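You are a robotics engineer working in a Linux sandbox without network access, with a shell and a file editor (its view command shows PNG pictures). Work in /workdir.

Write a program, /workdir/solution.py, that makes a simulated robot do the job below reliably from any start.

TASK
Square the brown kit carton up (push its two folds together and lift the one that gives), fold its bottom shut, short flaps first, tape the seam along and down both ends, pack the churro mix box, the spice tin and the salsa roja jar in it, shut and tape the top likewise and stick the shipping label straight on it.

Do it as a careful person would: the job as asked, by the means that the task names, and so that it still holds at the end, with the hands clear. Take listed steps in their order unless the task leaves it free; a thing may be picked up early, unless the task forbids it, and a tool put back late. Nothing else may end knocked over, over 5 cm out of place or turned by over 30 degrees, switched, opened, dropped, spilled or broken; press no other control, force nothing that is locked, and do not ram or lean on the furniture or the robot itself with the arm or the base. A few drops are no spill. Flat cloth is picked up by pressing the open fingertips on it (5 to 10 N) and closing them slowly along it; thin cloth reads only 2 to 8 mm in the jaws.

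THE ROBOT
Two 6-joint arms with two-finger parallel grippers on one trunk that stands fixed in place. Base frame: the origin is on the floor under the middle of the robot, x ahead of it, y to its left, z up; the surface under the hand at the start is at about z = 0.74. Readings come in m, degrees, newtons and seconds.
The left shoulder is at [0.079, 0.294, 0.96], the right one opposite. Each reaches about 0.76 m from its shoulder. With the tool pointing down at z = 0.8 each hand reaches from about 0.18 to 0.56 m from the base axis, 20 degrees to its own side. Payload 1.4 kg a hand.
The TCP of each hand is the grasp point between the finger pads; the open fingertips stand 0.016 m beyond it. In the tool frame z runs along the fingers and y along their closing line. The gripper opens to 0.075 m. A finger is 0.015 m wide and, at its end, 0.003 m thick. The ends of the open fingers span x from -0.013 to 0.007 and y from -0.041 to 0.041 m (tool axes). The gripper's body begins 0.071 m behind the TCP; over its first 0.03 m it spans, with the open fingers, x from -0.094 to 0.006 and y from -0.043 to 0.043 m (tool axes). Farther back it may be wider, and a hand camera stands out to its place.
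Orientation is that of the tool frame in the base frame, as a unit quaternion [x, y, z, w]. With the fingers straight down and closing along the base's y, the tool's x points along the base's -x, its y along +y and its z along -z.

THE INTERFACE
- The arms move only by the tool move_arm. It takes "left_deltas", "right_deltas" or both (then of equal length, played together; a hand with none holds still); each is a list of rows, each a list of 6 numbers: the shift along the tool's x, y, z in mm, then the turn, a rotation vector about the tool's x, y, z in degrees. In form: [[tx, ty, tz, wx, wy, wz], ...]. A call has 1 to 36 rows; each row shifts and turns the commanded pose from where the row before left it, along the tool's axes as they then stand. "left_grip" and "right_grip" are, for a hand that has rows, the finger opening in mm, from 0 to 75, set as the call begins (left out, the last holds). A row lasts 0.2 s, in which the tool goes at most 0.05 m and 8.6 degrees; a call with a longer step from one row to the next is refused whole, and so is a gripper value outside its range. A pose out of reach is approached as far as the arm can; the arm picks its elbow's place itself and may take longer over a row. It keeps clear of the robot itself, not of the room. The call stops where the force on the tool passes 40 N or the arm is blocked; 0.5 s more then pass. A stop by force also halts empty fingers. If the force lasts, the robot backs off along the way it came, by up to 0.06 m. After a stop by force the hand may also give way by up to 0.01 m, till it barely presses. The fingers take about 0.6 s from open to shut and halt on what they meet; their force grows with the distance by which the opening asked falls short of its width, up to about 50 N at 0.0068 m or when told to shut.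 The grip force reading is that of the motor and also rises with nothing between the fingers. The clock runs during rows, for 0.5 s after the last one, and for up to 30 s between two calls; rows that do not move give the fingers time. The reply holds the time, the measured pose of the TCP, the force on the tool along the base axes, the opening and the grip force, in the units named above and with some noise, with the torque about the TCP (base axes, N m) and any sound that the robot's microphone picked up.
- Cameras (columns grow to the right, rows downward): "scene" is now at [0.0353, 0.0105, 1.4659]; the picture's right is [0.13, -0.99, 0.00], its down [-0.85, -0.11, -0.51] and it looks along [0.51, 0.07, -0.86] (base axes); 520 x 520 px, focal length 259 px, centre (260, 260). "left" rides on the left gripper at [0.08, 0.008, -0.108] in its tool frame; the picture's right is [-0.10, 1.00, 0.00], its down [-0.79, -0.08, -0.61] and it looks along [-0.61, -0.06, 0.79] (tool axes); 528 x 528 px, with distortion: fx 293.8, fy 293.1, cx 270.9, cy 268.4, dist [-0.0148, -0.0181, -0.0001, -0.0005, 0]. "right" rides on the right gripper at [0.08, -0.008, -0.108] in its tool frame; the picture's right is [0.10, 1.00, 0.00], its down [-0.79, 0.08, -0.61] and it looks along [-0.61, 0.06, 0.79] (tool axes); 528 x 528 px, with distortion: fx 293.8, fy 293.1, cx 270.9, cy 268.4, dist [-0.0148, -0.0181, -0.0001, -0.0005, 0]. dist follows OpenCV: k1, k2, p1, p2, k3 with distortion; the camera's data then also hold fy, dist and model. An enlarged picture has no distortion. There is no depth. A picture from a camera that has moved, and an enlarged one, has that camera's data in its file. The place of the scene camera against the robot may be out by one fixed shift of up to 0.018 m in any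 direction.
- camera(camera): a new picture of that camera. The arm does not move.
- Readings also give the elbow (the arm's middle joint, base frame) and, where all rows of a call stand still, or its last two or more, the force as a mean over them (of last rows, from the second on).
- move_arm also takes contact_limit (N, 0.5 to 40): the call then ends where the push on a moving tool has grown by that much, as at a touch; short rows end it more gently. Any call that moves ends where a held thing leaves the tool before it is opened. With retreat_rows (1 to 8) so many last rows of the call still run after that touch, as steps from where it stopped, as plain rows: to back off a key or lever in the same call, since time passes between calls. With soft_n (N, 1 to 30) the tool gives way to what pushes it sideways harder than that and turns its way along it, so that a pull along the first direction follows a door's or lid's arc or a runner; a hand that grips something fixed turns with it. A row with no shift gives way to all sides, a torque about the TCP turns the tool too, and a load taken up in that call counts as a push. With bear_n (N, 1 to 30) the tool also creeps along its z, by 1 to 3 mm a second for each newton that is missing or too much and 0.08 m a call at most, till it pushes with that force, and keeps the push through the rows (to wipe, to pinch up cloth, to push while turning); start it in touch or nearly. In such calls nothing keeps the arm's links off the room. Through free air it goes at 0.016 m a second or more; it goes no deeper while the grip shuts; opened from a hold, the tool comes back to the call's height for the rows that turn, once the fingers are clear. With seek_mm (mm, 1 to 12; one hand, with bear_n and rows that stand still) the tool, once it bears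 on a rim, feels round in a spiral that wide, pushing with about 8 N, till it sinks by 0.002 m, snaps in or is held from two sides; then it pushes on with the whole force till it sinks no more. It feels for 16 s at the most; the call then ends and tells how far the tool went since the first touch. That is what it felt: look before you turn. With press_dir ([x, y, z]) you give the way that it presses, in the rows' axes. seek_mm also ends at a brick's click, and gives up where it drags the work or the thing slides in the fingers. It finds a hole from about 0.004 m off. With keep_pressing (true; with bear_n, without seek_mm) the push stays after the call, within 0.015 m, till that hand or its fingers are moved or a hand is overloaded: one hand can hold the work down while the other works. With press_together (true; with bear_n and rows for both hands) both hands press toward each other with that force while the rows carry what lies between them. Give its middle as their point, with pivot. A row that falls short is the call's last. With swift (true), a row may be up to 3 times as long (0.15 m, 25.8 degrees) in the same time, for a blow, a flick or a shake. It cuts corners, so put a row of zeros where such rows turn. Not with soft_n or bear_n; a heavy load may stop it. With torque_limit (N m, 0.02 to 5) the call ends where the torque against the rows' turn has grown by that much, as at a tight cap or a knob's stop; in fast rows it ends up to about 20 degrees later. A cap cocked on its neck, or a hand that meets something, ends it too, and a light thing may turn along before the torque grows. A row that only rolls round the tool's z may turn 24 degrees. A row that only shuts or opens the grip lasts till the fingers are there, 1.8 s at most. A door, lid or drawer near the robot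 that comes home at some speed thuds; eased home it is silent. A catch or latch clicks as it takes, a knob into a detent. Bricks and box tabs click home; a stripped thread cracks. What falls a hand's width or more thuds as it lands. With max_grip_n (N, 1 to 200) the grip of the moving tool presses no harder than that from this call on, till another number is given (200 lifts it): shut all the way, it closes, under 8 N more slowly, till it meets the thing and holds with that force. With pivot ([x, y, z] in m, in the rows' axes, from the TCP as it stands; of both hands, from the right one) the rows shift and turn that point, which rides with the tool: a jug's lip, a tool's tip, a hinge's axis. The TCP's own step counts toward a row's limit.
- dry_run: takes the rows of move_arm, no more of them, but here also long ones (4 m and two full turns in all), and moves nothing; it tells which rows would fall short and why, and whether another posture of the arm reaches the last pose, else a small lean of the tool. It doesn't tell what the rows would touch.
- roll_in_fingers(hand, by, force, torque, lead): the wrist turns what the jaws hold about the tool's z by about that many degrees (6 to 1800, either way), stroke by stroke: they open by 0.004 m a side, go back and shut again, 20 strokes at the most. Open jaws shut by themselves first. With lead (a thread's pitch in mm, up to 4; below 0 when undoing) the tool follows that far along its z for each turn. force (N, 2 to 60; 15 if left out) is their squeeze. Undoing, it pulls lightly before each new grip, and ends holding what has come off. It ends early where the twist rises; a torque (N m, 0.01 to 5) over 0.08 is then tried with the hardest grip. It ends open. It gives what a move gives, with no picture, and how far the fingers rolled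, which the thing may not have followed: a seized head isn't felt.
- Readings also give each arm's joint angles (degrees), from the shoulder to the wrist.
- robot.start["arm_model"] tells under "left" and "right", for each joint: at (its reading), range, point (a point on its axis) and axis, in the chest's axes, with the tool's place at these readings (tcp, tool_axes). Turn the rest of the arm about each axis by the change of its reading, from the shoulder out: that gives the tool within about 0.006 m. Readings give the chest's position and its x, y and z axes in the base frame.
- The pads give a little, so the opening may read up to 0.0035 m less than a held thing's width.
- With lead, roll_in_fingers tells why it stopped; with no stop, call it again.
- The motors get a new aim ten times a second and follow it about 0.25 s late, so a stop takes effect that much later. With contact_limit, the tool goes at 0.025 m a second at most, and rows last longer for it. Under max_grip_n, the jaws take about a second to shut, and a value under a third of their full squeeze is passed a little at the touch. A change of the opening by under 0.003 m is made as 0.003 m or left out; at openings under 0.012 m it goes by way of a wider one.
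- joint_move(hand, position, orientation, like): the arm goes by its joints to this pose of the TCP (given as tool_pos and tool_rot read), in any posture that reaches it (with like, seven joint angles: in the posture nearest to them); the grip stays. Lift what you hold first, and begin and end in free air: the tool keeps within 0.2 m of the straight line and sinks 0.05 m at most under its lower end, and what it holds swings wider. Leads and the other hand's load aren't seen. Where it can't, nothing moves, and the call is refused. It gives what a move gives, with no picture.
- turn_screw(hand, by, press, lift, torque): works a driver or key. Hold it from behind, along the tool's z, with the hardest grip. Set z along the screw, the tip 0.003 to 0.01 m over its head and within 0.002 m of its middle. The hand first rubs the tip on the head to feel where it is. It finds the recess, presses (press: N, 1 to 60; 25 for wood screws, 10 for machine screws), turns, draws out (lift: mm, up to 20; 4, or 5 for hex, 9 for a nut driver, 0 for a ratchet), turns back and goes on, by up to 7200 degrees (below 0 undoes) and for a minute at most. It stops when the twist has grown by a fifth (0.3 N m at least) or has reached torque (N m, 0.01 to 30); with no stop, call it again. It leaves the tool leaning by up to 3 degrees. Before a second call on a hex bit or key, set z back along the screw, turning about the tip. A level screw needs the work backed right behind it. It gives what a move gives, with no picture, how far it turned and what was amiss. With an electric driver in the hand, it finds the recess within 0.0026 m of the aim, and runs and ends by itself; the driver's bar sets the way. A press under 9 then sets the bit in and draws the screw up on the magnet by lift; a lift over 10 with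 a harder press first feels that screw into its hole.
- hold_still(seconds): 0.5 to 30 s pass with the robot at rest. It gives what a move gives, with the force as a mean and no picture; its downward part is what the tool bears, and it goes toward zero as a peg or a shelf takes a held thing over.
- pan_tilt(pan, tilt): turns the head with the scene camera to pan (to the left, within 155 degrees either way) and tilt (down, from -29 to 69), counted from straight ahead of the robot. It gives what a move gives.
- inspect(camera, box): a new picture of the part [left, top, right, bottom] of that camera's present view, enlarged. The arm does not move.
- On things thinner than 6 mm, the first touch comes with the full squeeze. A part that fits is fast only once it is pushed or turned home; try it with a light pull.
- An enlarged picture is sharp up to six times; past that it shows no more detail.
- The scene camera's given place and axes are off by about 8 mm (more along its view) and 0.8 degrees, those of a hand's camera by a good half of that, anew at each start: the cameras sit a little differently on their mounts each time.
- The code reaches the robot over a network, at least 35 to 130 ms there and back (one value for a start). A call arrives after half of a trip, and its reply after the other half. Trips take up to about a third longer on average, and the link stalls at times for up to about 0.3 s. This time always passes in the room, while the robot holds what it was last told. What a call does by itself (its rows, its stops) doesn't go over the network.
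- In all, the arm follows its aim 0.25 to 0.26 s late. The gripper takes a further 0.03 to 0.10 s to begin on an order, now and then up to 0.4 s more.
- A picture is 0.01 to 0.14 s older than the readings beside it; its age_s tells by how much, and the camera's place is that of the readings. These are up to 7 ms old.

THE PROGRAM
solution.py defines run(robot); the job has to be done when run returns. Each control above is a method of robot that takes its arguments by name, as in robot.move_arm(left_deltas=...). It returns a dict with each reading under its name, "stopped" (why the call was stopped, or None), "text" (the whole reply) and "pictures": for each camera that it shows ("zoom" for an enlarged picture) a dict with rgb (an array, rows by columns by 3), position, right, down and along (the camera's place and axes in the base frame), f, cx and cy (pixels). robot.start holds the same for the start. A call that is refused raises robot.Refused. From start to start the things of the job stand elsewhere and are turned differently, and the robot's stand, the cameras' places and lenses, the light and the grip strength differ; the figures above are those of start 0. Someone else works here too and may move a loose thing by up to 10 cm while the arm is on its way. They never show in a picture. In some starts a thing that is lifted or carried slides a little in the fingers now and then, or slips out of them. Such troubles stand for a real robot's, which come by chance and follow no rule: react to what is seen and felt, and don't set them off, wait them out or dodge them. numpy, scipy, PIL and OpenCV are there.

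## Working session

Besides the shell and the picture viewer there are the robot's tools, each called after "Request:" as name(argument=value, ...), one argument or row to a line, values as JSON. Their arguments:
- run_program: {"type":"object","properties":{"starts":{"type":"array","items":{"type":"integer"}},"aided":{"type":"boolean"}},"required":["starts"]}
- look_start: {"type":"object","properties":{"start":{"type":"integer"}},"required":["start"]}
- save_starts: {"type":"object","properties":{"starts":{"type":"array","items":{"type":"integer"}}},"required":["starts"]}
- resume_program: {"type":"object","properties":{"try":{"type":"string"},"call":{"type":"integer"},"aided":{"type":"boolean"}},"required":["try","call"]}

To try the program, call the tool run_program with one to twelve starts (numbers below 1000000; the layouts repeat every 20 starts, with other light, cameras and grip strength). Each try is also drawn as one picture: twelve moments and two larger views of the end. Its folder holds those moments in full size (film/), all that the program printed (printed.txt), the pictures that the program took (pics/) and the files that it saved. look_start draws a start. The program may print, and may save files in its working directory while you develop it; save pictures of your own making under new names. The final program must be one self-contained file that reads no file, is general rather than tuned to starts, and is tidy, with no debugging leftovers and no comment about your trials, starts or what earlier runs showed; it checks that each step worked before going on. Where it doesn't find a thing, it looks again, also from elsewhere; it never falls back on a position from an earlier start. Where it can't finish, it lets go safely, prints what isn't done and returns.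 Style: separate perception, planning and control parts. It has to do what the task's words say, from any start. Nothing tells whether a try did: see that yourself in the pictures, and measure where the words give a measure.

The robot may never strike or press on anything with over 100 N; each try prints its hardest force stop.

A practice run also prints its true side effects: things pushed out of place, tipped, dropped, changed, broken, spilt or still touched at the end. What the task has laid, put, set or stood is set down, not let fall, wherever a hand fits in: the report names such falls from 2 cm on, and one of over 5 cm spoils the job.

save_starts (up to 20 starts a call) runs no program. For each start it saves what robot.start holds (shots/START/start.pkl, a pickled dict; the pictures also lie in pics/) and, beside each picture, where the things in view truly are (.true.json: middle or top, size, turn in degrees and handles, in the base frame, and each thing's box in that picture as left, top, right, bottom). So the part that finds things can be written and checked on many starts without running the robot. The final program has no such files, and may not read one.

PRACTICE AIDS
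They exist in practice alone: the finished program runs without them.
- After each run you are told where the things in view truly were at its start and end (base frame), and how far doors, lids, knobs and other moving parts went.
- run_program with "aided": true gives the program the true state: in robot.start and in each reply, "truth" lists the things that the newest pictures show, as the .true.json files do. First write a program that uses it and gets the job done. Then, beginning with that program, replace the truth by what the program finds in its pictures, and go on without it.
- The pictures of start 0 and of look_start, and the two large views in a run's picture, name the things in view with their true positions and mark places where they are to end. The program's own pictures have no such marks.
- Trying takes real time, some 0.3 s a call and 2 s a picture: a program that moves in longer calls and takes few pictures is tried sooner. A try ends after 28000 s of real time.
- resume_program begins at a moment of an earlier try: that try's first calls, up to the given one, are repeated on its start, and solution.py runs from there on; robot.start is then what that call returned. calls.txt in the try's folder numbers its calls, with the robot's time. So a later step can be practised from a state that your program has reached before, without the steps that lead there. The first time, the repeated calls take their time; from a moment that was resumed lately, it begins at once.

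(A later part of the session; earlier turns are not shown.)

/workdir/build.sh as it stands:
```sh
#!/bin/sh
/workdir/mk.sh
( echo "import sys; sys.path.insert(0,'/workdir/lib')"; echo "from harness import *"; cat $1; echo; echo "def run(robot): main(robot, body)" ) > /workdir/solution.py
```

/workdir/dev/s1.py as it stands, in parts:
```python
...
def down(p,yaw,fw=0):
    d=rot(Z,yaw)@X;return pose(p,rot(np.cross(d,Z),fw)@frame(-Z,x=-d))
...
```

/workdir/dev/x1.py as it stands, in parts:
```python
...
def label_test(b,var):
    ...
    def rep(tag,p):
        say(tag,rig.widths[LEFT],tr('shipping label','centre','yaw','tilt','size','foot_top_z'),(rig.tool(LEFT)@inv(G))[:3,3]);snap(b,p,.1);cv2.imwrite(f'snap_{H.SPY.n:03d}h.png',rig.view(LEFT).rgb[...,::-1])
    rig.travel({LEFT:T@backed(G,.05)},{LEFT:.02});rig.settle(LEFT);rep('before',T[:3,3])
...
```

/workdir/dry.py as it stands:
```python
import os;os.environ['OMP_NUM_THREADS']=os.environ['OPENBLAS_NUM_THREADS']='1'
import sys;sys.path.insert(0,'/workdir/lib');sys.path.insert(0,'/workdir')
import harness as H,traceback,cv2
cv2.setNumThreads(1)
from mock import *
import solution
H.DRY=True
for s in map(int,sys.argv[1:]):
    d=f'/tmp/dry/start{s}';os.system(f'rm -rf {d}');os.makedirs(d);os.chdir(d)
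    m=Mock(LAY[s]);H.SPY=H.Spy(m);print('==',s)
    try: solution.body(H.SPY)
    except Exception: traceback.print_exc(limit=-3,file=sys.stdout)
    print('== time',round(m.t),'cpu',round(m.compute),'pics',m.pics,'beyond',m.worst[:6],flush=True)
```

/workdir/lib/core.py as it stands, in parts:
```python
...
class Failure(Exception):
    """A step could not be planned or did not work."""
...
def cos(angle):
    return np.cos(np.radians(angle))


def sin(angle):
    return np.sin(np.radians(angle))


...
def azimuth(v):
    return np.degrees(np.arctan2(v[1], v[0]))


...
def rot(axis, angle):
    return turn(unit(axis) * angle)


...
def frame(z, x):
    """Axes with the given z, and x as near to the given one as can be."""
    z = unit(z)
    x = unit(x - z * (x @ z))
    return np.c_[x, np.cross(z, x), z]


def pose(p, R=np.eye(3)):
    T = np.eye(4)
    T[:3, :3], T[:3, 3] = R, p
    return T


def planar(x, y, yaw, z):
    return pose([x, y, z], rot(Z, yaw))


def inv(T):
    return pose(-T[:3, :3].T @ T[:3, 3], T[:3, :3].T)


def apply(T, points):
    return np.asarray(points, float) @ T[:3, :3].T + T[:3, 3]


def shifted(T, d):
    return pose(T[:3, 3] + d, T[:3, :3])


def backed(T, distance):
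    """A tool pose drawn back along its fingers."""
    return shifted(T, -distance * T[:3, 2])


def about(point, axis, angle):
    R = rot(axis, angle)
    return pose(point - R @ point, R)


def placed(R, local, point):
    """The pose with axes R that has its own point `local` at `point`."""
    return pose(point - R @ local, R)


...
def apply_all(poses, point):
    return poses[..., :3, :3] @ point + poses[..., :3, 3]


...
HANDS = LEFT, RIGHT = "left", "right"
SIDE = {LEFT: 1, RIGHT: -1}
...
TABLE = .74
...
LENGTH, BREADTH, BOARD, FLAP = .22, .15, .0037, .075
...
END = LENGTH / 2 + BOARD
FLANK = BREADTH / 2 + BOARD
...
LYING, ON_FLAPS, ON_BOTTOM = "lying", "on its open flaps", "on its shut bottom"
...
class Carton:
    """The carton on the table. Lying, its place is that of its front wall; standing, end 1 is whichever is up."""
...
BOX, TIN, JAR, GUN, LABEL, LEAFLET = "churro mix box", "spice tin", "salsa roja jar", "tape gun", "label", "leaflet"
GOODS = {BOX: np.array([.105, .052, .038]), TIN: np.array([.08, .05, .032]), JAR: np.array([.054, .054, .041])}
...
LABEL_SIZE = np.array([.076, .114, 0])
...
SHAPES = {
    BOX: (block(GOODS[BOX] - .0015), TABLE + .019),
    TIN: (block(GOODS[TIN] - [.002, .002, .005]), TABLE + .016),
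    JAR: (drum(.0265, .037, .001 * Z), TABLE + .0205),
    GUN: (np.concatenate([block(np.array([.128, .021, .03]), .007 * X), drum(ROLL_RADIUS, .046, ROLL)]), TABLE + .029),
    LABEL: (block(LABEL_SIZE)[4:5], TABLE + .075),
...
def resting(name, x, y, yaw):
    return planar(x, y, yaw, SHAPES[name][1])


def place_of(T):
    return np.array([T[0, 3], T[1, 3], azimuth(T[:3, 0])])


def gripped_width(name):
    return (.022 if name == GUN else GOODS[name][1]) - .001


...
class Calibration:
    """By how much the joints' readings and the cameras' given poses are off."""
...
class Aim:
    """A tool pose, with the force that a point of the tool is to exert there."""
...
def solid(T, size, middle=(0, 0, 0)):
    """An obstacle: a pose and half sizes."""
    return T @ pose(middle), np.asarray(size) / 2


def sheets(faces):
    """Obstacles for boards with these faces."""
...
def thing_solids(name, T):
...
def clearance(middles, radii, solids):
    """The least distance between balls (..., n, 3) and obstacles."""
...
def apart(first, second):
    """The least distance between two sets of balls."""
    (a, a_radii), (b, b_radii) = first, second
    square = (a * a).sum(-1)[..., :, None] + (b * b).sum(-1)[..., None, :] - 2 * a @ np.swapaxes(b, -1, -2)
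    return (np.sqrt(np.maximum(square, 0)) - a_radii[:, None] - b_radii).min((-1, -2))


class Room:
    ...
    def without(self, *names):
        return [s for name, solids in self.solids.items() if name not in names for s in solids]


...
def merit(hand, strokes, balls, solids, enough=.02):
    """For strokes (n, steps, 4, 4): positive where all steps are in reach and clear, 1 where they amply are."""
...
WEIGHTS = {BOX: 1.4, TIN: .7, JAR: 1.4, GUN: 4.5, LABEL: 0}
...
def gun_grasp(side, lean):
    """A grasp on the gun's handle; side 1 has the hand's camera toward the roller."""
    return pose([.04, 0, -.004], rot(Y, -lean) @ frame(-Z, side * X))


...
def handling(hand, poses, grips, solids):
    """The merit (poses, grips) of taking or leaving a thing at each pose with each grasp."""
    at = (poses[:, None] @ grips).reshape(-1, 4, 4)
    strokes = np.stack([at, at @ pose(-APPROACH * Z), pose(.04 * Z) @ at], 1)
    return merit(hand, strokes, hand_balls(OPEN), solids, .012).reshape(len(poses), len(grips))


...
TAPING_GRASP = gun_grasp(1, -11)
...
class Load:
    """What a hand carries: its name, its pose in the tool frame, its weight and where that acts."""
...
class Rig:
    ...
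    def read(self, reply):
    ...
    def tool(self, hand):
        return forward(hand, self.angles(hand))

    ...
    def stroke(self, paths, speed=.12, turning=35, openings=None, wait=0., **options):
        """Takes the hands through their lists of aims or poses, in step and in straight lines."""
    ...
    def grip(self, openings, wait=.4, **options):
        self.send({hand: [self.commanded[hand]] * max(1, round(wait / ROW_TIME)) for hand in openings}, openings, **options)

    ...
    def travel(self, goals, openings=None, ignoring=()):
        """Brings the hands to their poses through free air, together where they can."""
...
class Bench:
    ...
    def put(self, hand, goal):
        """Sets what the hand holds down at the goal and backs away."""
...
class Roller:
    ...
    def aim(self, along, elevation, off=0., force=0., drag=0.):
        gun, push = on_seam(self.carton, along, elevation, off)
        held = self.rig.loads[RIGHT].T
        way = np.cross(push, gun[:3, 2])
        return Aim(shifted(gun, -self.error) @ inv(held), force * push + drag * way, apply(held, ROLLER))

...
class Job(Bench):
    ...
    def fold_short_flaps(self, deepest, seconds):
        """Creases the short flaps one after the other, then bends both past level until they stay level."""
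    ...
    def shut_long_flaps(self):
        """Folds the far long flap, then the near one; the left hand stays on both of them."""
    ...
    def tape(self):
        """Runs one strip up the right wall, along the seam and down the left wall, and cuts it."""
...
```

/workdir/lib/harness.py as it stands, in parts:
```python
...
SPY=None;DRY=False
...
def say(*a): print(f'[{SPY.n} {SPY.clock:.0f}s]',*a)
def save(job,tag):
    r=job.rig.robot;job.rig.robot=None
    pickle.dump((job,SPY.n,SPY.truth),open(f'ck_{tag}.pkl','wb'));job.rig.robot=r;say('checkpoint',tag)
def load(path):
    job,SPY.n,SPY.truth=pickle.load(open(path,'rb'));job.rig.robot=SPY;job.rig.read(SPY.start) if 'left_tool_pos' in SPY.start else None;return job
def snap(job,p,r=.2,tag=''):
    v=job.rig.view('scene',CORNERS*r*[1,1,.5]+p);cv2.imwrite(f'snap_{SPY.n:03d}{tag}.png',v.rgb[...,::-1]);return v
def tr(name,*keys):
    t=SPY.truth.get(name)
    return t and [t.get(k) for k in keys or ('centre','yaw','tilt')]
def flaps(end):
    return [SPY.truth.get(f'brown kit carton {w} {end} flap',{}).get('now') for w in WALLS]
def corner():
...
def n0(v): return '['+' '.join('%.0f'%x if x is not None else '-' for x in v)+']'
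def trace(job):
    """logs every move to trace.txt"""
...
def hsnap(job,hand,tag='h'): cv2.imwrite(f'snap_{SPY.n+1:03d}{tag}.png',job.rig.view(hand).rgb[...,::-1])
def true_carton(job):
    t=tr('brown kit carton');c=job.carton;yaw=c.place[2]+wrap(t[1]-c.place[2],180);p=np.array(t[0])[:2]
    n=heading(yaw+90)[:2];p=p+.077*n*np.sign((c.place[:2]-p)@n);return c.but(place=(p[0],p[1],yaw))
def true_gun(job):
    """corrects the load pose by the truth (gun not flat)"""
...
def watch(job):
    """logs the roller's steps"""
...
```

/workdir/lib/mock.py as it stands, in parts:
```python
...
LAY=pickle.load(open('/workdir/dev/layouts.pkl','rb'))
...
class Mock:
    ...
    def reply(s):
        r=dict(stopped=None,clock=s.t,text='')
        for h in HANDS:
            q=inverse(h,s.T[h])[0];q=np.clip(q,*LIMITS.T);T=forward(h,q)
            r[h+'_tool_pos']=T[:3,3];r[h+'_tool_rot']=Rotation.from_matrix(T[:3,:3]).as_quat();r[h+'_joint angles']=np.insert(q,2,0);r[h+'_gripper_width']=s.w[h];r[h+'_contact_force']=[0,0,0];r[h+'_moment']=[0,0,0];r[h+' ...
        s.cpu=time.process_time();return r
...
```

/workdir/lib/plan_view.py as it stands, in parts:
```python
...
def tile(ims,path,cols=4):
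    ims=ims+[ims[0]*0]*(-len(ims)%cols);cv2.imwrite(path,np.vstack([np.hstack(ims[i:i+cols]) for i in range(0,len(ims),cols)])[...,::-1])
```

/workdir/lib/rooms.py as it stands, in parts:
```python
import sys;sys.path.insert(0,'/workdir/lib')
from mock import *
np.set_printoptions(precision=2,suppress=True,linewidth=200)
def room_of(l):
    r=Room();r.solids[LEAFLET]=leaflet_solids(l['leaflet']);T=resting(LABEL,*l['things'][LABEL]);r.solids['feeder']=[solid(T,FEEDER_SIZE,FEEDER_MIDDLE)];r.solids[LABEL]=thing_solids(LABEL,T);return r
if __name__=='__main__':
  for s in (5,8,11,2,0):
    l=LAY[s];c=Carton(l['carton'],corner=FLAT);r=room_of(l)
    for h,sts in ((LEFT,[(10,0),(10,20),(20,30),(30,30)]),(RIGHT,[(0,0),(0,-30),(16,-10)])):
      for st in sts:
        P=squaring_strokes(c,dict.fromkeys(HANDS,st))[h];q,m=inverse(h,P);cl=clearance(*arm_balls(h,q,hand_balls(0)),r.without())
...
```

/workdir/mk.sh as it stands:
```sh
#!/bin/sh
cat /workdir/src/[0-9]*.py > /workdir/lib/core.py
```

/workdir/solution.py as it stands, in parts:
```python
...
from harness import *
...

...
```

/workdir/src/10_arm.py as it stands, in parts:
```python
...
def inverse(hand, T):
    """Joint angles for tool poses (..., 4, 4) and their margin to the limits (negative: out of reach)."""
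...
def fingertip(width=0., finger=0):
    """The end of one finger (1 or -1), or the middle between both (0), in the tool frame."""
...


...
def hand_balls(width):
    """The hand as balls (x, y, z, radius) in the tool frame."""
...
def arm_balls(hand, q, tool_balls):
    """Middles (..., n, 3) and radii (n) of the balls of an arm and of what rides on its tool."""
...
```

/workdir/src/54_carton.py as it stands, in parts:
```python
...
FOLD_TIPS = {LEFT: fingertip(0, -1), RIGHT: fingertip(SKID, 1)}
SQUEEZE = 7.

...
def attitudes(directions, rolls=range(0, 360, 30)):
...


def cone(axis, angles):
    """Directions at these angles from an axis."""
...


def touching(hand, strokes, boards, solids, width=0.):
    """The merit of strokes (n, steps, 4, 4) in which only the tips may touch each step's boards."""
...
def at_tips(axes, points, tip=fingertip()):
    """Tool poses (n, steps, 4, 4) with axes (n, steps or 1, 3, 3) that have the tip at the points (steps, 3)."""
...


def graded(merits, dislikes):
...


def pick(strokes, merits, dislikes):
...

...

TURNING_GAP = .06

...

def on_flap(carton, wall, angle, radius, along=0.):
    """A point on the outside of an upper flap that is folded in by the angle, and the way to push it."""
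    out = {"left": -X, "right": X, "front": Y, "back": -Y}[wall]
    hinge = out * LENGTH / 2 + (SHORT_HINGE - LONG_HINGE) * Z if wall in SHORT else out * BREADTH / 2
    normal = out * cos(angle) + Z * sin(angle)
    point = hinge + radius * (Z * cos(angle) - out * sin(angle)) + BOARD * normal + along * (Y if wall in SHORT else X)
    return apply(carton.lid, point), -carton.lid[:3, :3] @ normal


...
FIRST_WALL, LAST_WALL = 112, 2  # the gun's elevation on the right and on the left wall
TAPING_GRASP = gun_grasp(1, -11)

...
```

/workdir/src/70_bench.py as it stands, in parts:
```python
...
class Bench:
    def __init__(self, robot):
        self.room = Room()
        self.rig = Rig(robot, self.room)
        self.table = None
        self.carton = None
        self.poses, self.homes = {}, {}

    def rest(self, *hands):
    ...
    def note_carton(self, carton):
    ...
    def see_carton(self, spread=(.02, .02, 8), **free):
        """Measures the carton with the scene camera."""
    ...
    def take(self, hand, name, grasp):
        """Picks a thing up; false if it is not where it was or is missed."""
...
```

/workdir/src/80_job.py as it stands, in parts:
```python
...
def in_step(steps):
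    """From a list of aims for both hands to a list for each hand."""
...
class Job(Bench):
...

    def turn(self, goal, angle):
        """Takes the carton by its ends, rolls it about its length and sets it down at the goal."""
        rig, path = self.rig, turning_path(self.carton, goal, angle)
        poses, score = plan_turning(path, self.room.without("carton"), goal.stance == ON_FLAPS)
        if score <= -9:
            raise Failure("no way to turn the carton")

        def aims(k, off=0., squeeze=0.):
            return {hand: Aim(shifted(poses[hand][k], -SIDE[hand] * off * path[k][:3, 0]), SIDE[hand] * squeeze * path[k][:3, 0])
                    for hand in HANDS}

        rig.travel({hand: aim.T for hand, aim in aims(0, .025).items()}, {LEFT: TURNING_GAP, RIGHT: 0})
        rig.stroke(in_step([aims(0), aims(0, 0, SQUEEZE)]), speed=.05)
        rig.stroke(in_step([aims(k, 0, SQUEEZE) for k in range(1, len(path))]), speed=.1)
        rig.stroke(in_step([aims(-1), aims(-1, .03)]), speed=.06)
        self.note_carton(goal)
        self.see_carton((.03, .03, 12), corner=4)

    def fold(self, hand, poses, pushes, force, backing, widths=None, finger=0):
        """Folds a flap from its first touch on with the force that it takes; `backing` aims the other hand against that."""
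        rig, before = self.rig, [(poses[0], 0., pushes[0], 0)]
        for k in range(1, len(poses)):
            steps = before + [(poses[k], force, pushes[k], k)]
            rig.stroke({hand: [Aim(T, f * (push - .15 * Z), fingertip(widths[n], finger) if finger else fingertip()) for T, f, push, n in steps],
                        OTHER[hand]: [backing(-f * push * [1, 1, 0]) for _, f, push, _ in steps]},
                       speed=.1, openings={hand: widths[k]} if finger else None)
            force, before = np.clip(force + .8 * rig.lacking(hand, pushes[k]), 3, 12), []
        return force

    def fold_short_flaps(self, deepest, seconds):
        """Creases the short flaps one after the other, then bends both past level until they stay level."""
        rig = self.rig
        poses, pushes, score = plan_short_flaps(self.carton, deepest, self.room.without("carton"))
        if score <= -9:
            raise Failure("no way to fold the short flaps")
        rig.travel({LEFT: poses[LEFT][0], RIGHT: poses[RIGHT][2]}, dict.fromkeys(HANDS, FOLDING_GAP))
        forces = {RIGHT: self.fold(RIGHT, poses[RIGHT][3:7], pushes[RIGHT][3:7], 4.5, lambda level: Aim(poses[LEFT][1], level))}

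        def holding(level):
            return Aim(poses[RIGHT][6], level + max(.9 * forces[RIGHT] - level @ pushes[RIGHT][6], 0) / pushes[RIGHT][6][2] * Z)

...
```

```bash
cd /workdir && python - <<'E'
import re
p='src/54_carton.py';s=open(p).read()
a=s.index('TURNING_GAP = .06');b=s.index('def on_flap(')
s=s[:a]+'''TURNING_GAPS = {ON_FLAPS: .06, LYING: .05, ON_BOTTOM: .04}  # of the left fingers, by the stance that is aimed at


def turning_path(start, goal, angle):
    """Poses of the carton as it is lifted, rolled about its length and set down."""
    path = [start.T]
    height = TABLE + .165 if angle else start.T[2, 3] + .025
    for t in np.linspace(0, 1, 2 + max(1, abs(angle) // 30)):
        place = start.place + (goal.place - start.place) * t
        middle = start.T[:3, 3] + (goal.T[:3, 3] - start.T[:3, 3]) * t
        R = rot(Z, place[2] - start.place[2]) @ start.T[:3, :3] @ rot(X, angle * t)
        path.append(pose([*middle[:2], height], R))
    return np.array(path + [pose(goal.T[:3, 3], path[-1][:3, :3])])


def plan_turning(start, goal, angle, solids):
    """The left hand's two fingertips turn the carton and keep a loose one square; the right hand's one is its pivot."""
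    path = turning_path(start, goal, angle)
    loose = start.stance == LYING and goal.stance == ON_FLAPS
    rise = .018 * path[-1][2, :3] * (goal.stance == ON_BOTTOM)
    ends = {hand: apply_all(path, rise - SIDE[hand] * END * X) for hand in HANDS}
    styles = np.array([(skew, roll) for skew in (-45, -30, -15, 0, 15, 22, 30) for roll in range(0, 360, 15)
                       if abs(sin(roll)) > .7 or not loose])
    grips = np.array([rot(X, roll) @ frame(X, Z) @ rot(Y, skew) for skew, roll in styles])
    left = at_tips(path[:, :3, :3] @ grips[:, None], ends[LEFT])
    yaws = np.array([rot(Z, azimuth(T[:3, 0])) for T in path])
    axes = attitudes(cone(-X, (15, 30, 45, 58)))
    right = at_tips(yaws @ axes[:, None], ends[RIGHT])
    boards = [[solid(T, [2 * END, .25, 2 * FLANK])] for T in path]
    dislikes = np.abs(styles[:, 0]) / 200 + loose * (1 - np.abs(sin(styles[:, 1])))
    found = {LEFT: pick(left, touching(LEFT, left, boards, solids, TURNING_GAPS[goal.stance]), dislikes),
             RIGHT: pick(right, touching(RIGHT, right, boards, solids), .6 * (1 + axes[:, 0, 2]))}
    return {hand: poses for hand, (poses, _) in found.items()}, path[:, :3, 0], min(score for _, score in found.values())


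'''+s[b:]
s=s.replace("TAPING_GRASP = gun_grasp(1, -11)","TAPING_GRASP = gun_grasp(1, -2)")
open(p,'w').write(s)
p='src/80_job.py';s=open(p).read()
a=s.index('    def turn(');b=s.index('    def fold(')
s=s[:a]+'''    def turn(self, goal, angle):
        """Takes the carton by its ends, rolls it about its length and sets it down at the goal."""
        rig = self.rig
        poses, lengthwise, score = plan_turning(self.carton, goal, angle, self.room.without("carton"))
        if score <= -9:
            raise Failure("no way to turn the carton")
        weight = CARTON_WEIGHT + sum(WEIGHTS[name] for name in self.packed)
        squeeze = SQUEEZE + weight / 2

        def aims(k, off=0., push=0., lift=0.):
            return {hand: Aim(shifted(poses[hand][k], -SIDE[hand] * off * lengthwise[k]), SIDE[hand] * push * lengthwise[k] + lift * Z)
                    for hand in HANDS}

        rig.travel({hand: aim.T for hand, aim in aims(0, .025).items()}, {LEFT: TURNING_GAPS[goal.stance], RIGHT: 0})
        rig.stroke(in_step([aims(0), aims(0, 0, squeeze)]), speed=.05)
        rig.stroke(in_step([aims(k, 0, squeeze, weight / 2) for k in range(1, len(lengthwise) - 1)] + [aims(-1, 0, squeeze)]), speed=.1)
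        rig.stroke(in_step([aims(-1), aims(-1, .03)]), speed=.06)
        self.note_carton(goal)

    def turn_over(self, goal):
        """Stands the carton on its taped bottom, in two quarter turns."""
        lying = Carton((self.carton.place + goal.place) / 2)
        solids = self.room.without("carton")
        angle = max((-90, 90), key=lambda a: min(plan_turning(*ends, a, solids)[2] for ends in ((self.carton, lying), (lying, goal))))
        self.turn(lying, angle)
        self.turn(goal, angle)

    def pack(self, name):
        """Sets one of the goods down on the carton's floor."""
        rig = self.rig
        beside = [s for other, T in self.packed.items() for s in thing_solids(other, self.carton.ground @ T)]
        grips, rooms = plan_packing_grasps(self.carton, name, beside)
        turned = symmetries(name)[:, None] @ grips
        picks = handling(LEFT, self.poses[name][None], turned.reshape(-1, 4, 4), self.room.without(name)).reshape(len(turned), -1)
        scores = graded(np.minimum(picks, .4), -100 * rooms)
        side, k = np.unravel_index(scores.argmax(), scores.shape)
        print("grasp", scores.max(), rooms[k], rooms.max(), picks[side, k])
        if not self.take(LEFT, name, turned[side, k]):
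            raise Failure("missed")
        way, room = plan_packing_way(self.carton, name, grips[k], beside)
        rig.travel({LEFT: way[-1]})
        self.see_carton((.01, .01, 4), short=3, long=3)
        way, room = plan_packing_way(self.carton, name, grips[k], beside)
        print("room", room)
        for legs in (way[-2:-4:-1], way[-4:1:-1], way[1::-1]):
            rig.stroke({LEFT: legs}, speed=.09)
        rig.loads[LEFT] = None
        rig.grip({LEFT: gripped_width(name) + .012}, max_grip_n=200)
        self.packed[name] = resting_in(name, inv(self.carton.ground) @ way[0] @ inv(grips[k]))
        rig.stroke({LEFT: way[1:]}, speed=.15)

    def stick_label(self):
        """Takes the label by its overhang, lays it along the seam and presses it on."""
        rig = self.rig
        (pinch, held, spot, laying, taps), score = plan_label(self.poses[LABEL], self.carton, self.room.without(LABEL, "carton"))
        rig.travel({LEFT: backed(pinch, .045)}, {LEFT: PINCH_GAP})
        rig.stroke({LEFT: [pinch]}, speed=.08)
        rig.grip({LEFT: 0}, wait=.6)
        del self.room.solids[LABEL]
        rig.stroke({LEFT: [shifted(pinch, .015 * Z), shifted(pinch, .07 * Z)]}, speed=.06)
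        rig.loads[LEFT] = Load(LABEL, held)
        rig.travel({LEFT: laying[0]})
        rig.stroke({LEFT: laying[1:]}, speed=.05)
        rig.loads[LEFT] = None
        rig.travel({RIGHT: shifted(taps[0], .03 * Z)}, {RIGHT: .04})
        rig.stroke({RIGHT: [taps[0], Aim(taps[0], -TAPPING * Z)]}, speed=.08)
        rig.grip({LEFT: .008})
        away = shifted(laying[-1], -.03 * spot[:3, 1])
        rig.stroke({LEFT: [away, shifted(away, .04 * Z)]}, speed=.05)
        self.rest(LEFT)
        for width in (.056, .016):
            rig.stroke({RIGHT: [shifted(rig.aims[RIGHT].T, .012 * Z)]}, openings={RIGHT: width})
            rig.stroke({RIGHT: [aim for T in taps for aim in (shifted(T, .01 * Z), T, Aim(T, -TAPPING * Z), Aim(T, -TAPPING * Z), shifted(T, .01 * Z))]})
            taps = taps[::-1]

'''+s[b:]
open(p,'w').write(s)
p='src/70_bench.py';s=open(p).read()
s=s.replace("self.poses, self.homes = {}, {}","self.poses, self.homes = {}, {}\n        self.packed = {}  # poses in the carton")
open(p,'w').write(s)
p='src/54_carton.py';s=open(p).read()
s=s.replace("SQUEEZE = 7.","SQUEEZE, CARTON_WEIGHT = 6.5, .9")
open(p,'w').write(s)
E
cat > src/56_packing.py <<'E'


# ======================================================================================
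# Planning: packing and labelling
# ======================================================================================

FLOOR = 2 * BOARD + .004  # the height at which goods are let go

# The least and the most x, y, yaw and roll at which each of the goods is let go, in the carton's plan.
SLOTS = {BOX: ((.02, -.034, 170, 0), (.045, -.03, 192, 22)),
         TIN: ((-.024, .026, 165, -22), (-.013, .04, 195, 0)),
         JAR: ((.05, .026, 150, -22), (.07, .04, 210, 0))}


def improve(score, values, low, high, rounds=5, count=30):
    """A random search from each row of values on; gives the best values and their scores."""
    random = np.random.default_rng(0)
    for k in range(rounds):
        steps = random.normal(0, .4 * .6 ** k, (len(values), count, len(low))) * np.subtract(high, low)
        steps[:, 0] = 0
        trials = np.clip(values[:, None] + steps, low, high)
        scores = score(trials)
        values = trials[np.arange(len(values)), scores.argmax(1)]
    return values, scores.max(1)


def symmetries(name):
    return np.array([planar(0, 0, yaw, 0) for yaw in range(0, 360, 15 if name == JAR else 180)])


def in_carton(carton, name, values, height):
    """Poses of one of the goods for values (..., 4) as in SLOTS, with its lowest edge at the height."""
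    T = np.zeros(values.shape[:-1] + (4, 4))
    T[..., :3, :3] = Rotation.from_euler("ZX", values[..., 2:].reshape(-1, 2), degrees=True).as_matrix().reshape(T[..., :3, :3].shape)
    T[..., :2, 3], T[..., 2, 3], T[..., 3, 3] = values[..., :2], height + np.abs(T[..., 2, :3]) @ GOODS[name] / 2, 1
    return carton.ground @ T


def resting_in(name, T):
    """Where in the carton's plan a thing comes to lie that is let go at the pose T."""
    return planar(T[0, 3], T[1, 3] + .025 * T[1, 2] * -1, azimuth(T[:3, 0]), 2 * BOARD + GOODS[name][2] / 2)


def packing_room(carton, name, poses, grips, beside):
    """How much room the left hand and the thing have; touching other goods matters less than touching the carton."""
    faces = carton.faces()
    boards = sheets(np.concatenate([faces[:4], faces[5::2]]))
    q, margin = inverse(LEFT, poses @ grips)
    hand = arm_balls(LEFT, q, hand_balls(gripped_width(name) + .008))
    outline = np.unique(SHAPES[name][0].reshape(-1, 3).round(4), axis=0)
    thing = outline @ np.swapaxes(poses[..., :3, :3], -1, -2) + poses[..., None, :3, 3]
    soft = np.minimum(clearance(thing, 0, boards + beside), clearance(*hand, beside))
    return np.minimum(np.minimum(clearance(*hand, boards), soft + .005), (margin - 4) / 300)


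def plan_packing_grasps(carton, name, beside):
    """Grasps on one of the goods, and the room that each leaves in the carton."""
    reach = (GOODS[name][0] - GOODS[name][1]) / 2 * .95
    grips = np.array([pose([x, 0, GOODS[name][2] / 2 - .02 + .016 * cos(lean)], frame(-Z, X) @ rot(Y, lean))
                      for lean in range(-45, 10, 9) for x in sorted({-reach, 0, reach})])
    low, high = SLOTS[name]
    return grips, improve(lambda v: packing_room(carton, name, in_carton(carton, name, v, FLOOR), grips[:, None], beside),
                          np.tile(np.mean(SLOTS[name], 0), (len(grips), 1)), low, high)[1]


def plan_packing_way(carton, name, grip, beside):
    """Tool poses from the carton's floor up to above its flaps, and the least room on the way."""
    low, high = np.array(SLOTS[name])
    values, way, rooms = np.mean(SLOTS[name], 0)[None], [], []
    for rise, play in ((0, 0), (.022, 1), (.05, 1), (.08, 1), (.115, 1), (.15, .5), (.19, 0)):
        def score(trials):
            room = packing_room(carton, name, in_carton(carton, name, trials, FLOOR + rise), grip, beside)
            return np.minimum(room, .025) - np.abs(trials - values[:, None]) @ [.02, .02, 2e-5, 2e-5]

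        values, room = improve(score, values, low, high, count=50)
        way.append(in_carton(carton, name, values[0], FLOOR + rise) @ grip)
        rooms.append(room[0])
        low, high = values[0] + play * np.outer([-1, 1], [.012, .014, 6, 9])
    return np.array(way), np.round(rooms, 3)


PINCH, PINCH_GAP = np.array([0, -.042, 0]), .02  # where the fingertips meet on the label's overhang
TAPPING = 7.


def plan_label(label, carton, solids):
    """The left hand's pinch, the label's pose in it and on the carton, the way to lay it and the right hand's taps on it."""
    boards = sheets(carton.faces())
    styles = np.array(list(itertools.product(range(-60, 61, 15), (-1, 1), (0, 10, 20, 30))))
    flat = np.array([placed(rot(Z, yaw) @ frame(Y, side * X), fingertip(), PINCH + .02 * sin(yaw) * X) for yaw, side, _ in styles])
    pinches = label @ flat @ np.array([about(fingertip(), X, -side * pitch) for _, side, pitch in styles])
    strokes = np.stack([pinches @ pose(-.045 * Z), pinches, pose(.07 * Z) @ pinches], 1)
    picks = graded(merit(LEFT, strokes, hand_balls(PINCH_GAP), solids + boards, .005), np.abs(styles) @ [.004, 0, .012])
    best = -9, None
    for side, tilt in itertools.product((-1, 1), (28, 35, 42)):
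        spot = carton.lid @ planar(0, side * (FLANK - LABEL_SIZE[0] / 2 - .006), -90, BOARD)
        arc = [spot @ pose([0, ahead, up]) @ about(PINCH, X, -tilt) for ahead, up in ((.025, .11), (.025, .07), (.009, .04), (0, .011))]
        layings = np.array(arc) @ flat[:, None]
        merits = np.minimum(merit(LEFT, layings, hand_balls(.008), solids + boards, .004), picks + 1)
        scores = graded(merits, tilt / 100 - picks)
        k = scores.argmax()
        if scores[k] > best[0]:
            best = scores[k], (pinches[k], inv(flat[k]), spot, layings[k])
    if best[1] is None:
        return None, -9
    spot, laying = best[1][2:]
    styles = np.array(list(itertools.product((0, 15, 30, 45), (-1, 1))))
    axes = np.array([carton.lid[:3, :3] @ rot(Y, lean) @ frame(-Z, side * X) for lean, side in styles])
    taps = at_tips(axes[:, None], apply(spot, [(0, y, 0) for y in np.linspace(.046, -.046, 5)]))
    merits = touching(RIGHT, taps, [boards], solids, .056)
    room = apart(arm_balls(RIGHT, inverse(RIGHT, taps[:, 0])[0], hand_balls(.04)), arm_balls(LEFT, inverse(LEFT, laying[-1])[0], hand_balls(0)))
    taps, score = pick(taps, np.minimum(merits, room / .03 - .3), styles[:, 0] / 150)
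    return (*best[1], taps), min(best[0], score)
E
./mk.sh; cat > /tmp/p1.py <<'E'
import sys;sys.path.insert(0,'/workdir/lib')
from rooms import *
import time
c=Carton((.42,-.05,-82),ON_BOTTOM);packed={}
for n in GOODS:
    t=time.time();bs=[s for o,T in packed.items() for s in thing_solids(o,c.ground@T)];g,r=plan_packing_grasps(c,n,bs);t1=time.time();w,rm=plan_packing_way(c,n,g[r.argmax()],bs)
    print(n,(r*1e3).round(),rm*1e3,round(t1-t,2),round(time.time()-t1,2));packed[n]=resting_in(n,inv(c.ground)@w[0]@inv(g[r.argmax()]));print(place_of(inv(c.ground)@w[0]@inv(g[r.argmax()]))*[1e3,1e3,1],place_of(packed[n])*[1e3,1e3,1])
    print((apply_all(inv(c.ground)@w,np.zeros(3))*1e3).round().tolist())
L=pickle.load(open('/tmp/lay20.pkl','rb')) if 0 else LAY
for s in L:
    l=L[s];r=room_of(l);c=Carton((max(.43,l['table'][0]+.09),-.17,-89),ON_BOTTOM,short=90,long=90);t=time.time();T=resting(LABEL,*l['things'][LABEL]);p,sc=plan_label(T,c,r.without(LABEL))
    print(s,round(sc,2),round(time.time()-t,2),p and ((inv(T)@p[0])[:3,2].round(2),(inv(c.lid)@p[3][-1])[:3,2].round(2),(inv(c.lid)@p[2])[1,3].round(3),(inv(c.lid)@p[4][0])[:3,2].round(2)))
E
OMP_NUM_THREADS=1 python /tmp/p1.py
```

```text
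churro mix box [   9.    1.   -5.    9.    6.   -6.    3.    8.   -6.   -9.    6.    5.  -15.    1.    2. -131.  -39.   -8. -218. -144.  -78.] [ 9.  9. 12. 17. 22. 25. 25.] 0.2 0.16
[  33.75  -30.75 -171.47] [  33.75  -39.75 -171.47]
[[58.0, -23.0, 48.0], [58.0, -23.0, 70.0], [59.0, -14.0, 96.0], [64.0, -3.0, 122.0], [67.0, 5.0, 158.0], [64.0, 5.0, 193.0], [64.0, 5.0, 233.0]]
spice tin [ -5.  -9. -19.  -4.  -4.  -4.  -5.  -3.  -4.  -5.  -4.  -3.   5.  -3.  -4.   6.   4.   1.  -8.  -1.  -2.] [ 6.  7. 19. 22. 24. 25. 25.] 0.2 0.18
[-16.01  39.76 175.4 ] [-16.01  49.1  175.4 ]
[[-2.0, 34.0, 47.0], [-2.0, 34.0, 69.0], [-3.0, 21.0, 97.0], [-6.0, 18.0, 127.0], [-11.0, 16.0, 161.0], [-11.0, 15.0, 197.0], [-12.0, 13.0, 238.0]]
salsa roja jar [  3.   5.   0.  -7.  -8. -12. -12.] [ 4.  5. 11. 13. 25. 25. 25.] 0.11 0.23
[ 50.    35.86 175.33] [ 50.    45.2  175.33]
[[50.0, 31.0, 53.0], [50.0, 31.0, 75.0], [52.0, 29.0, 104.0], [58.0, 23.0, 133.0], [58.0, 14.0, 167.0], [58.0, 14.0, 202.0], [58.0, 14.0, 242.0]]
0 0.9 0.11 (array([-0.  ,  0.87, -0.5 ]), array([ 0.74,  0.  , -0.67]), np.float64(-0.035), array([-0.26,  0.  , -0.97]))
1 0.9 0.11 (array([ 0.24,  0.91, -0.34]), array([ 0.79, -0.26, -0.55]), np.float64(-0.035), array([-0.26,  0.  , -0.97]))
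2 0.9 0.12 (array([ 0.  ,  0.94, -0.34]), array([ 0.74,  0.  , -0.67]), np.float64(-0.035), array([-0.26,  0.  , -0.97]))
3 0.3 0.11 (array([ 0.24,  0.91, -0.34]), array([ 0.79, -0.26, -0.55]), np.float64(-0.035), array([-0.26,  0.  , -0.97]))
4 0.9 0.11 (array([-0.  ,  0.87, -0.5 ]), array([ 0.74,  0.  , -0.67]), np.float64(-0.035), array([-0.26,  0.  , -0.97]))
5 -9 0.1 None
6 0.9 0.11 (array([-0.  ,  0.94, -0.34]), array([ 0.74,  0.  , -0.67]), np.float64(-0.035), array([-0.26,  0.  , -0.97]))
7 0.9 0.12 (array([ 0.  ,  0.94, -0.34]), array([ 0.74,  0.  , -0.67]), np.float64(-0.035), array([-0.26,  0.  , -0.97]))
8 0.8 0.11 (array([ 0.22,  0.84, -0.5 ]), array([ 0.79, -0.26, -0.55]), np.float64(-0.035), array([-0.26,  0.  , -0.97]))
9 0.9 0.11 (array([-0.  ,  0.94, -0.34]), array([ 0.74,  0.  , -0.67]), np.float64(-0.035), array([-0.26,  0.  , -0.97]))
10 0.9 0.11 (array([-0.  ,  0.94, -0.34]), array([ 0.74,  0.  , -0.67]), np.float64(-0.035), array([-0.26,  0.  , -0.97]))
11 0.3 0.11 (array([ 0.22,  0.84, -0.5 ]), array([ 0.79, -0.26, -0.55]), np.float64(-0.035), array([-0.26,  0.  , -0.97]))
```

```bash
cd /workdir && python - <<'E'
p='src/56_packing.py';s=open(p).read()
s=s.replace('''Rotation.from_euler("ZX", values[..., 2:].reshape(-1, 2)''','''Rotation.from_euler("ZXY", values[..., 2:].reshape(-1, 3)''').replace("(..., 4) as in SLOTS","(..., 5) as in SLOTS")
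s=s.replace("[.02, .02, 2e-5, 2e-5]","[.02, .02, 2e-5, 2e-5, 2e-5]").replace("[.012, .014, 6, 9]","[.012, .014, 6, 9, 4]")
s=s.replace("T[1, 3] + .025 * T[1, 2] * -1","T[1, 3] - .025 * T[1, 2]")
open(p,'w').write(s)
E
./mk.sh; cat > /tmp/p2.py <<'E'
import sys;sys.path.insert(0,'/workdir/lib')
from rooms import *
import core
A={BOX:((.02,-.034,170,0,-4),(.045,-.03,192,22,9)),TIN:((-.03,.026,165,-22,-4),(-.016,.04,195,0,9)),JAR:((.05,.026,150,-22,-4),(.07,.04,210,0,9))}
B={BOX:((-.03,.028,175,-22,-4),(-.022,.036,185,0,9)),TIN:((.04,-.04,170,0,-4),(.065,-.028,195,22,9)),JAR:((.05,.026,150,-22,-4),(.07,.04,210,0,9))}
C={BOX:((.02,-.034,170,0,-4),(.045,-.03,192,22,9)),TIN:((.045,.028,170,-22,-4),(.065,.04,190,0,9)),JAR:((-.03,.02,150,-22,-4),(0.0,.04,230,0,9))}
D={BOX:((-.03,.028,175,-22,-4),(-.022,.036,185,0,9)),JAR:((.05,.026,150,-22,-4),(.07,.04,210,0,9)),TIN:((.02,-.04,170,0,-4),(.065,-.02,195,22,9))}
for pl in ((.42,-.05,-82),(.43,-.01,-82),(.39,-.05,-82),(.41,-.04,-70)):
 c=Carton(pl,ON_BOTTOM);print(pl)
 for S in (A,B,C,D):
  core.SLOTS.update(S);packed={}
  for n in S:
    bs=[s for o,T in packed.items() for s in thing_solids(o,c.ground@T)];g,r=plan_packing_grasps(c,n,bs);w,rm=plan_packing_way(c,n,g[r.argmax()],bs)
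    T=inv(c.ground)@w[0]@inv(g[r.argmax()]);packed[n]=resting_in(n,T);print('  ',n[:3],(rm[:3]*1e3).astype(int),(place_of(T)*[1e3,1e3,1]).astype(int),'lean',-45+9*(r.argmax()//(1 if n==JAR else 3)),end='|')
  print()
E
OMP_NUM_THREADS=1 python /tmp/p2.py
```

```text
(0.42, -0.05, -82)
   chu [10 11 14] [  27  -30 -177] lean -27|   spi [ 8  8 21] [-15  37 176] lean 9|   sal [ 7  8 12] [ 50  34 178] lean -27|
   chu [13 15 20] [-24  28 176] lean 9|   spi [ 7  8 15] [  59  -28 -174] lean -45|   sal [ 7  8 13] [ 55  32 179] lean -36|
   chu [10 11 14] [  27  -30 -177] lean -27|   spi [6 7 8] [ 45  35 174] lean -9|   sal [ 4  6 20] [ -20   31 -174] lean 0|
   chu [13 15 20] [-24  28 176] lean 9|   sal [11 12 13] [ 60  26 179] lean -36|   spi [4 4 9] [ 33 -35 173] lean -27|
(0.43, -0.01, -82)
   chu [10 10 14] [  28  -30 -175] lean -27|   spi [ 8  8 21] [-15  37 176] lean 9|   sal [ 7  8 11] [ 50  34 179] lean -27|
   chu [14 15 20] [-25  28 176] lean 9|   spi [ 8  9 11] [  39  -32 -162] lean -27|   sal [ 6  7 12] [  54   32 -168] lean -36|
   chu [10 10 14] [  28  -30 -175] lean -27|   spi [6 7 8] [ 45  35 174] lean -9|   sal [ 4  9 19] [ -22   25 -172] lean 0|
   chu [14 15 20] [-25  28 176] lean 9|   sal [ 9 10 11] [  60   30 -179] lean -45|   spi [4 5 9] [ 38 -32 177] lean -18|
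(0.39, -0.05, -82)
   chu [10 11 14] [  34  -31 -173] lean -36|   spi [ 8  9 21] [-16  36 176] lean 9|   sal [ 7  8 12] [ 50  34 176] lean -27|
   chu [14 15 20] [-23  28 177] lean 9|   spi [10 10 13] [  48  -28 -171] lean -36|   sal [6 7 8] [ 53  29 160] lean -27|
   chu [10 11 14] [  34  -31 -173] lean -36|   spi [ 7  7 13] [ 52  35 177] lean -27|   sal [ 5  8 20] [ -15   28 -177] lean 0|
   chu [14 15 20] [-23  28 177] lean 9|   sal [11 12 13] [ 60  26 179] lean -36|   spi [ 4  4 12] [  46  -38 -176] lean -27|
(0.41, -0.04, -70)
   chu [11 11 14] [  34  -31 -174] lean -36|   spi [ 7  7 20] [-16  30 176] lean 9|   sal [ 7  8 12] [ 49  34 176] lean -27|
   chu [13 13 21] [-22  29 177] lean 9|   spi [11 11 15] [  50  -28 -174] lean -36|   sal [ 7  8 13] [  56   31 -173] lean -36|
   chu [11 11 14] [  34  -31 -174] lean -36|   spi [ 7  7 13] [ 52  35 177] lean -27|   sal [ 3  8 18] [ -16   21 -173] lean 9|
   chu [13 13 21] [-22  29 177] lean 9|   sal [12 12 15] [ 62  26 178] lean -36|   spi [ 5  5 10] [ 44 -39 179] lean -27|
```

```bash
cd /workdir && python - <<'E'
p='src/56_packing.py';s=open(p).read()
a=s.index('# The least and the most');b=s.index('def improve')
s=s[:a]+'''# The least and the most x, y, yaw, roll and pitch at which each of the goods is let go, in the carton's plan.
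SLOTS = {BOX: ((-.032, .028, 175, -22, -4), (-.024, .036, 185, 0, 9)),
         TIN: ((.04, -.04, 170, 0, -4), (.065, -.03, 195, 22, 9)),
         JAR: ((.05, .026, 150, -22, -4), (.07, .04, 210, 0, 9))}


'''+s[b:]
open(p,'w').write(s)
p='lib/harness.py';s=open(p).read()
s=s.replace("job.rig.robot=SPY;job.rig.read(SPY.start) if 'left_tool_pos' in SPY.start else None;return job","""job.rig.robot=SPY
    if not hasattr(job,'packed'): job.packed={}
    if DRY:
        m=SPY.r;m.job=job;Bench.belief=lambda b:b.carton and b.carton.faces();rig=job.rig;m.T={h:rig.tool(h) for h in HANDS};m.th.update(job.poses);m.w=dict(rig.widths)
        for h,l in rig.loads.items(): m.held[h]=l and (l.name,l.T)
        rig.calibration=Calibration();rig.commanded=dict(m.T);rig.read(m.reply());rig.scene=m.start['pictures']['scene']
    elif 'left_tool_pos' in SPY.start: job.rig.read(SPY.start)
    return job""")
s=s.replace("""def true_carton(job):
    t=tr('brown kit carton');""","""def true_carton(job):
    t=tr('brown kit carton')
    if not t: return job.carton
    """)
open(p,'w').write(s)
E
cat > dev/x7.py <<'E'
def rep(b,tag,pic=True):
    fit=b.see_carton((.02,.02,8),**({} if b.carton.long[0]>45 else dict(short=3,long=3) if b.carton.short[0]<45 else dict(short=10)));c=b.carton
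    say(tag,'fit %.2f'%fit,n0(c.place*[1e3,1e3,1]),n0(c.short),n0(c.long),'true',n0(true_carton(b).place*[1e3,1e3,1]),n0(flaps('top')))
    if pic: snap(b,c.lid[:3,3],.17)
    save(b,tag)
def body(robot,s=None):
    b=load('/workdir/runs/032_start42/ck_down.pkl');trace(b);watch(b);rig=b.rig;home=b.poses[GUN]
    print({n:n0(place_of(T)*[1e3,1e3,1]) for n,T in b.poses.items()})
    b.turn_over(Carton((.42,-.04,-80),ON_BOTTOM));b.rest(RIGHT);rep(b,'flipped')
    for n in GOODS:
        b.pack(n);t=tr(n)
        say(n,t and (n0(apply(inv(true_carton(b).ground),t[0])*1e3),t[1]-true_carton(b).place[2],t[2]),n0(b.packed[n][:3,3]*1e3));rep(b,n[:3])
    b.turn(Carton((.43,-.165,-82),ON_BOTTOM),0);rep(b,'shifted',False)
    b.fold_short_flaps(133,25);rep(b,'short')
    b.shut_long_flaps();say('long',n0(flaps('top')));save(b,'held')
    say('take',b.take(RIGHT,GUN,TAPING_GRASP));b.tape();b.put(RIGHT,home);b.rest(RIGHT);rep(b,'taped')
    b.stick_label();b.rest(RIGHT);say(tr('shipping label','centre','yaw','tilt','foot_top_z'));rep(b,'labelled')
E
./build.sh dev/x7.py; python dry.py 2 2>&1 | tail -40
```

```text
[157 28s] flipped fit 0.81 [419 -40 -80] [0 -1] [-1 1] true [426 -123 -94] [1 0 1 1]
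[158 28s] checkpoint flipped
grasp 1.4222242880243925 0.011594344824650236 0.01394593776396295 0.26278980555936887
room [0.01  0.011 0.02  0.021 0.025 0.025 0.025]
[170 50s] churro mix box ('[-409 134 19]', np.float64(5.0), 0) [-27 37 26]
[171 50s] chu fit 0.69 [418 -39 -80] [0 -2] [-1 3] true [426 -123 -94] [1 0 1 1]
[172 50s] checkpoint chu
grasp 1.4521180704408128 0.010521180704408127 0.010521180704408127 1.0
room [0.01  0.01  0.012 0.018 0.025 0.025 0.025]
[184 69s] spice tin ('[-412 -73 16]', np.float64(94.0), 0) [40 -40 23]
[185 69s] spi fit 0.67 [416 -39 -80] [0 -4] [-4 6] true [426 -123 -94] [1 0 1 1]
[186 69s] checkpoint spi
grasp 1.22249132628697 0.008224913262869702 0.008224913262869702 1.0
room [0.008 0.009 0.012 0.018 0.025 0.025 0.025]
[198 88s] salsa roja jar ('[-303 27 20]', np.float64(215.0), 0) [53 43 28]
[199 88s] sal fit 0.60 [415 -38 -80] [0 -5] [-7 9] true [426 -123 -94] [1 0 1 1]
[200 88s] checkpoint sal
[205 99s] shifted fit 0.85 [429 -165 -82] [0 -1] [-1 1] true [426 -123 -94] [1 0 1 1]
[205 99s] checkpoint shifted
[220 141s] short fit 0.88 [430 -165 -82] [87 90] [-1 1] true [426 -123 -94] [1 0 1 1]
[221 141s] checkpoint short
[236 162s] long [1 0 1 1]
[236 162s] checkpoint held
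[241 169s] take True
[244 174s] sight [] False at [176 19 -25] true [290 185 -62] box[-5 44 -11] F [-0 -2 -4] e [0 0 0]
[245 175s] glide [ -0.185 112.      0.012] None at [152 21 -23] true [290 185 -61] box[-5 44 -11] F [-0 -1 -3] e [0 0 0]
[246 176s] bear [ -0.185 112.   ] False at [71 -15 -25] true [297 178 -47] box[-5 44 -11] F [3 -5 -1] e [0 0 0]
[247 177s] bear [ -0.185 112.      8.   ] False at [57 -24 -24] true [299 176 -44] box[-5 44 -11] F [6 -8 1] e [0 0 0]
[248 178s] bear [ -0.145 112.   ] False at [72 -10 23] true [297 177 -47] box[-5 44 -11] F [2 -5 -1] e [0 0 0]
Traceback (most recent call last):
  File "/workdir/dry.py", line 11, in <module>
    try: solution.body(H.SPY)
         ~~~~~~~~~~~~~^^^^^^^
  File "/workdir/solution.py", line 18, in body
    say('take',b.take(RIGHT,GUN,TAPING_GRASP));b.tape();b.put(RIGHT,home);b.rest(RIGHT);rep(b,'taped')
                                               ~~~~~~^^
  File "/workdir/lib/core.py", line 2145, in tape
    raise Failure("the tape did not take on the right wall")
core.Failure: the tape did not take on the right wall
== time 178 cpu 7 pics 21 beyond []
```

```bash
cd /workdir && sed -i 's/        self.see_carton((.01, .01, 4), short=3, long=3)/        self.carton = self.carton.but(short=0., long=0.)\n        self.see_carton((.01, .01, 4), short=3, long=3)/' src/80_job.py && cat > /tmp/x.py <<'E'
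def body(robot,s=None):
    b=load('/workdir/runs/032_start42/ck_down.pkl');b.note_carton(Carton((.43,-.165,-88),ON_BOTTOM,short=90,long=90))
    for n in GOODS: del b.room.solids[n]
    b.stick_label();b.rest(RIGHT)
E
./build.sh /tmp/x.py; python dry.py 2 2>&1 | tail; ./build.sh dev/x7.py
```

```text
== 2
== time 42 cpu 0 pics 1 beyond []
```

Request:
resume_program(
  try="032_start42",
  call=147,
  aided=true,
)

```text
start 42: the program ran to its end; ended at 328 s after 41 calls; force stops 0; side effects: none; picture: runs/033_start42/film.png
truly, at the start (base frame, m): brown kit carton middle [0.5, -0.18, 0.742], turned -90.0 degrees; churro mix box middle [0.492, 0.045, 0.759], turned -94.0 degrees; brown kit carton inside top [0.455, -0.18, 0.818], turned -90.0 degrees; spice tin middle [0.384, 0.017, 0.756], turned -20.0 degrees; salsa roja jar middle [0.474, 0.177, 0.76], turned 121.0 degrees; shipping label middle [0.615, 0.075, 0.815], turned -90.0 degrees; brown kit carton front bottom flap middle [0.411, -0.18, 0.742], turned to 0.0 degrees (shut 90.0, open 0.0); brown kit carton left bottom flap middle [0.415, -0.145, 0.748], turned to 0.0 degrees (shut 90.0, open 0.0); brown kit carton back bottom flap middle [0.411, -0.33, 0.751], turned to 0.0 degrees (shut 90.0, open 0.0); brown kit carton left wall middle [0.5, -0.145, 0.748], turned to 2.0 degrees (shut 90.0, open 0.0); brown kit carton back wall middle [0.5, -0.33, 0.751], turned to 178.0 degrees (shut 90.0, open 0.0); brown kit carton front top flap middle [0.589, -0.18, 0.742], turned to 0.0 degrees (shut 90.0, open 0.0); brown kit carton left top flap middle [0.585, -0.145, 0.748], turned to 0.0 degrees (shut 90.0, open 0.0); brown kit carton back top flap middle [0.589,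 -0.33, 0.751], turned to 0.0 degrees (shut 90.0, open 0.0); label feeder middle [0.641, 0.075, 0.777], turned -90.0 degrees; red tape gun middle [0.529, -0.591, 0.769], turned 10.0 degrees
truly, at the end (base frame, m): brown kit carton middle [0.466, -0.037, 0.792], turned -78.0 degrees; churro mix box middle [0.434, -0.038, 0.766], turned 103.0 degrees; brown kit carton inside top [0.391, -0.052, 0.748], turned -78.0 degrees; spice tin middle [0.364, -0.105, 0.763], turned -68.0 degrees; salsa roja jar middle [0.474, 0.177, 0.76], turned 121.0 degrees; shipping label middle [0.615, 0.075, 0.815], turned -90.0 degrees; brown kit carton left top flap middle [0.368, 0.054, 0.877], turned to 1.2 degrees (shut 90.0, open 0.0); brown kit carton left wall middle [0.368, 0.055, 0.792], turned to 88.0 degrees (shut 90.0, open 0.0); label feeder middle [0.641, 0.075, 0.777], turned -90.0 degrees; brown kit carton front top flap middle [0.466, -0.037, 0.881], turned to -0.6 degrees (shut 90.0, open 0.0); brown kit carton front bottom flap middle [0.428, -0.044, 0.742], turned to 90.0 degrees (shut 90.0, open 0.0); brown kit carton back bottom flap middle [0.354, -0.065, 0.742], turned to 89.9 degrees (shut 90.0, open 0.0); brown kit carton back top flap middle [0.317, -0.073, 0.881], turned to 1.0 degrees (shut 90.0, open 0.0); brown kit carton back wall middle [0.316, -0.073, 0.793], turned to 92.0 degrees (shut 90.0, open 0.0); brown kit carton right bottom flap middle [0.405, -0.127, 0.746], turned to 89.7 degrees (shut 90.0, open 0.0); brown kit carton right top flap middle [0.414, -0.165, 0.877], turned to -0.4 degrees (shut 90.0, open 0.0)
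truly, parts that move: brown kit carton front bottom flap turns from 90 (shut) to 0 (open) degrees: 0 at the start, 0 to 90.5 on the way, 90 at the end; brown kit carton left bottom flap turns from 90 (shut) to 0 (open) degrees: 0 at the start, 0 to 94.3 on the way, 92.4 at the end; brown kit carton back bottom flap turns from 90 (shut) to 0 (open) degrees: 0 at the start, 0 to 90.5 on the way, 89.9 at the end; brown kit carton left wall turns from 90 (shut) to 0 (open) degrees: 2 at the start, 2 to 88 on the way, 88 at the end; brown kit carton back wall turns from 90 (shut) to 0 (open) degrees: 178 at the start, 92 to 178 on the way, 92 at the end; brown kit carton front top flap turns from 90 (shut) to 0 (open) degrees: 0 at the start, -2.3 to 0.4 on the way, -0.6 at the end; brown kit carton left top flap turns from 90 (shut) to 0 (open) degrees: 0 at the start, 0 to 1.2 on the way, 1.2 at the end; brown kit carton back top flap turns from 90 (shut) to 0 (open) degrees: 0 at the start, 0 to 1.1 on the way, 1 at the end
```

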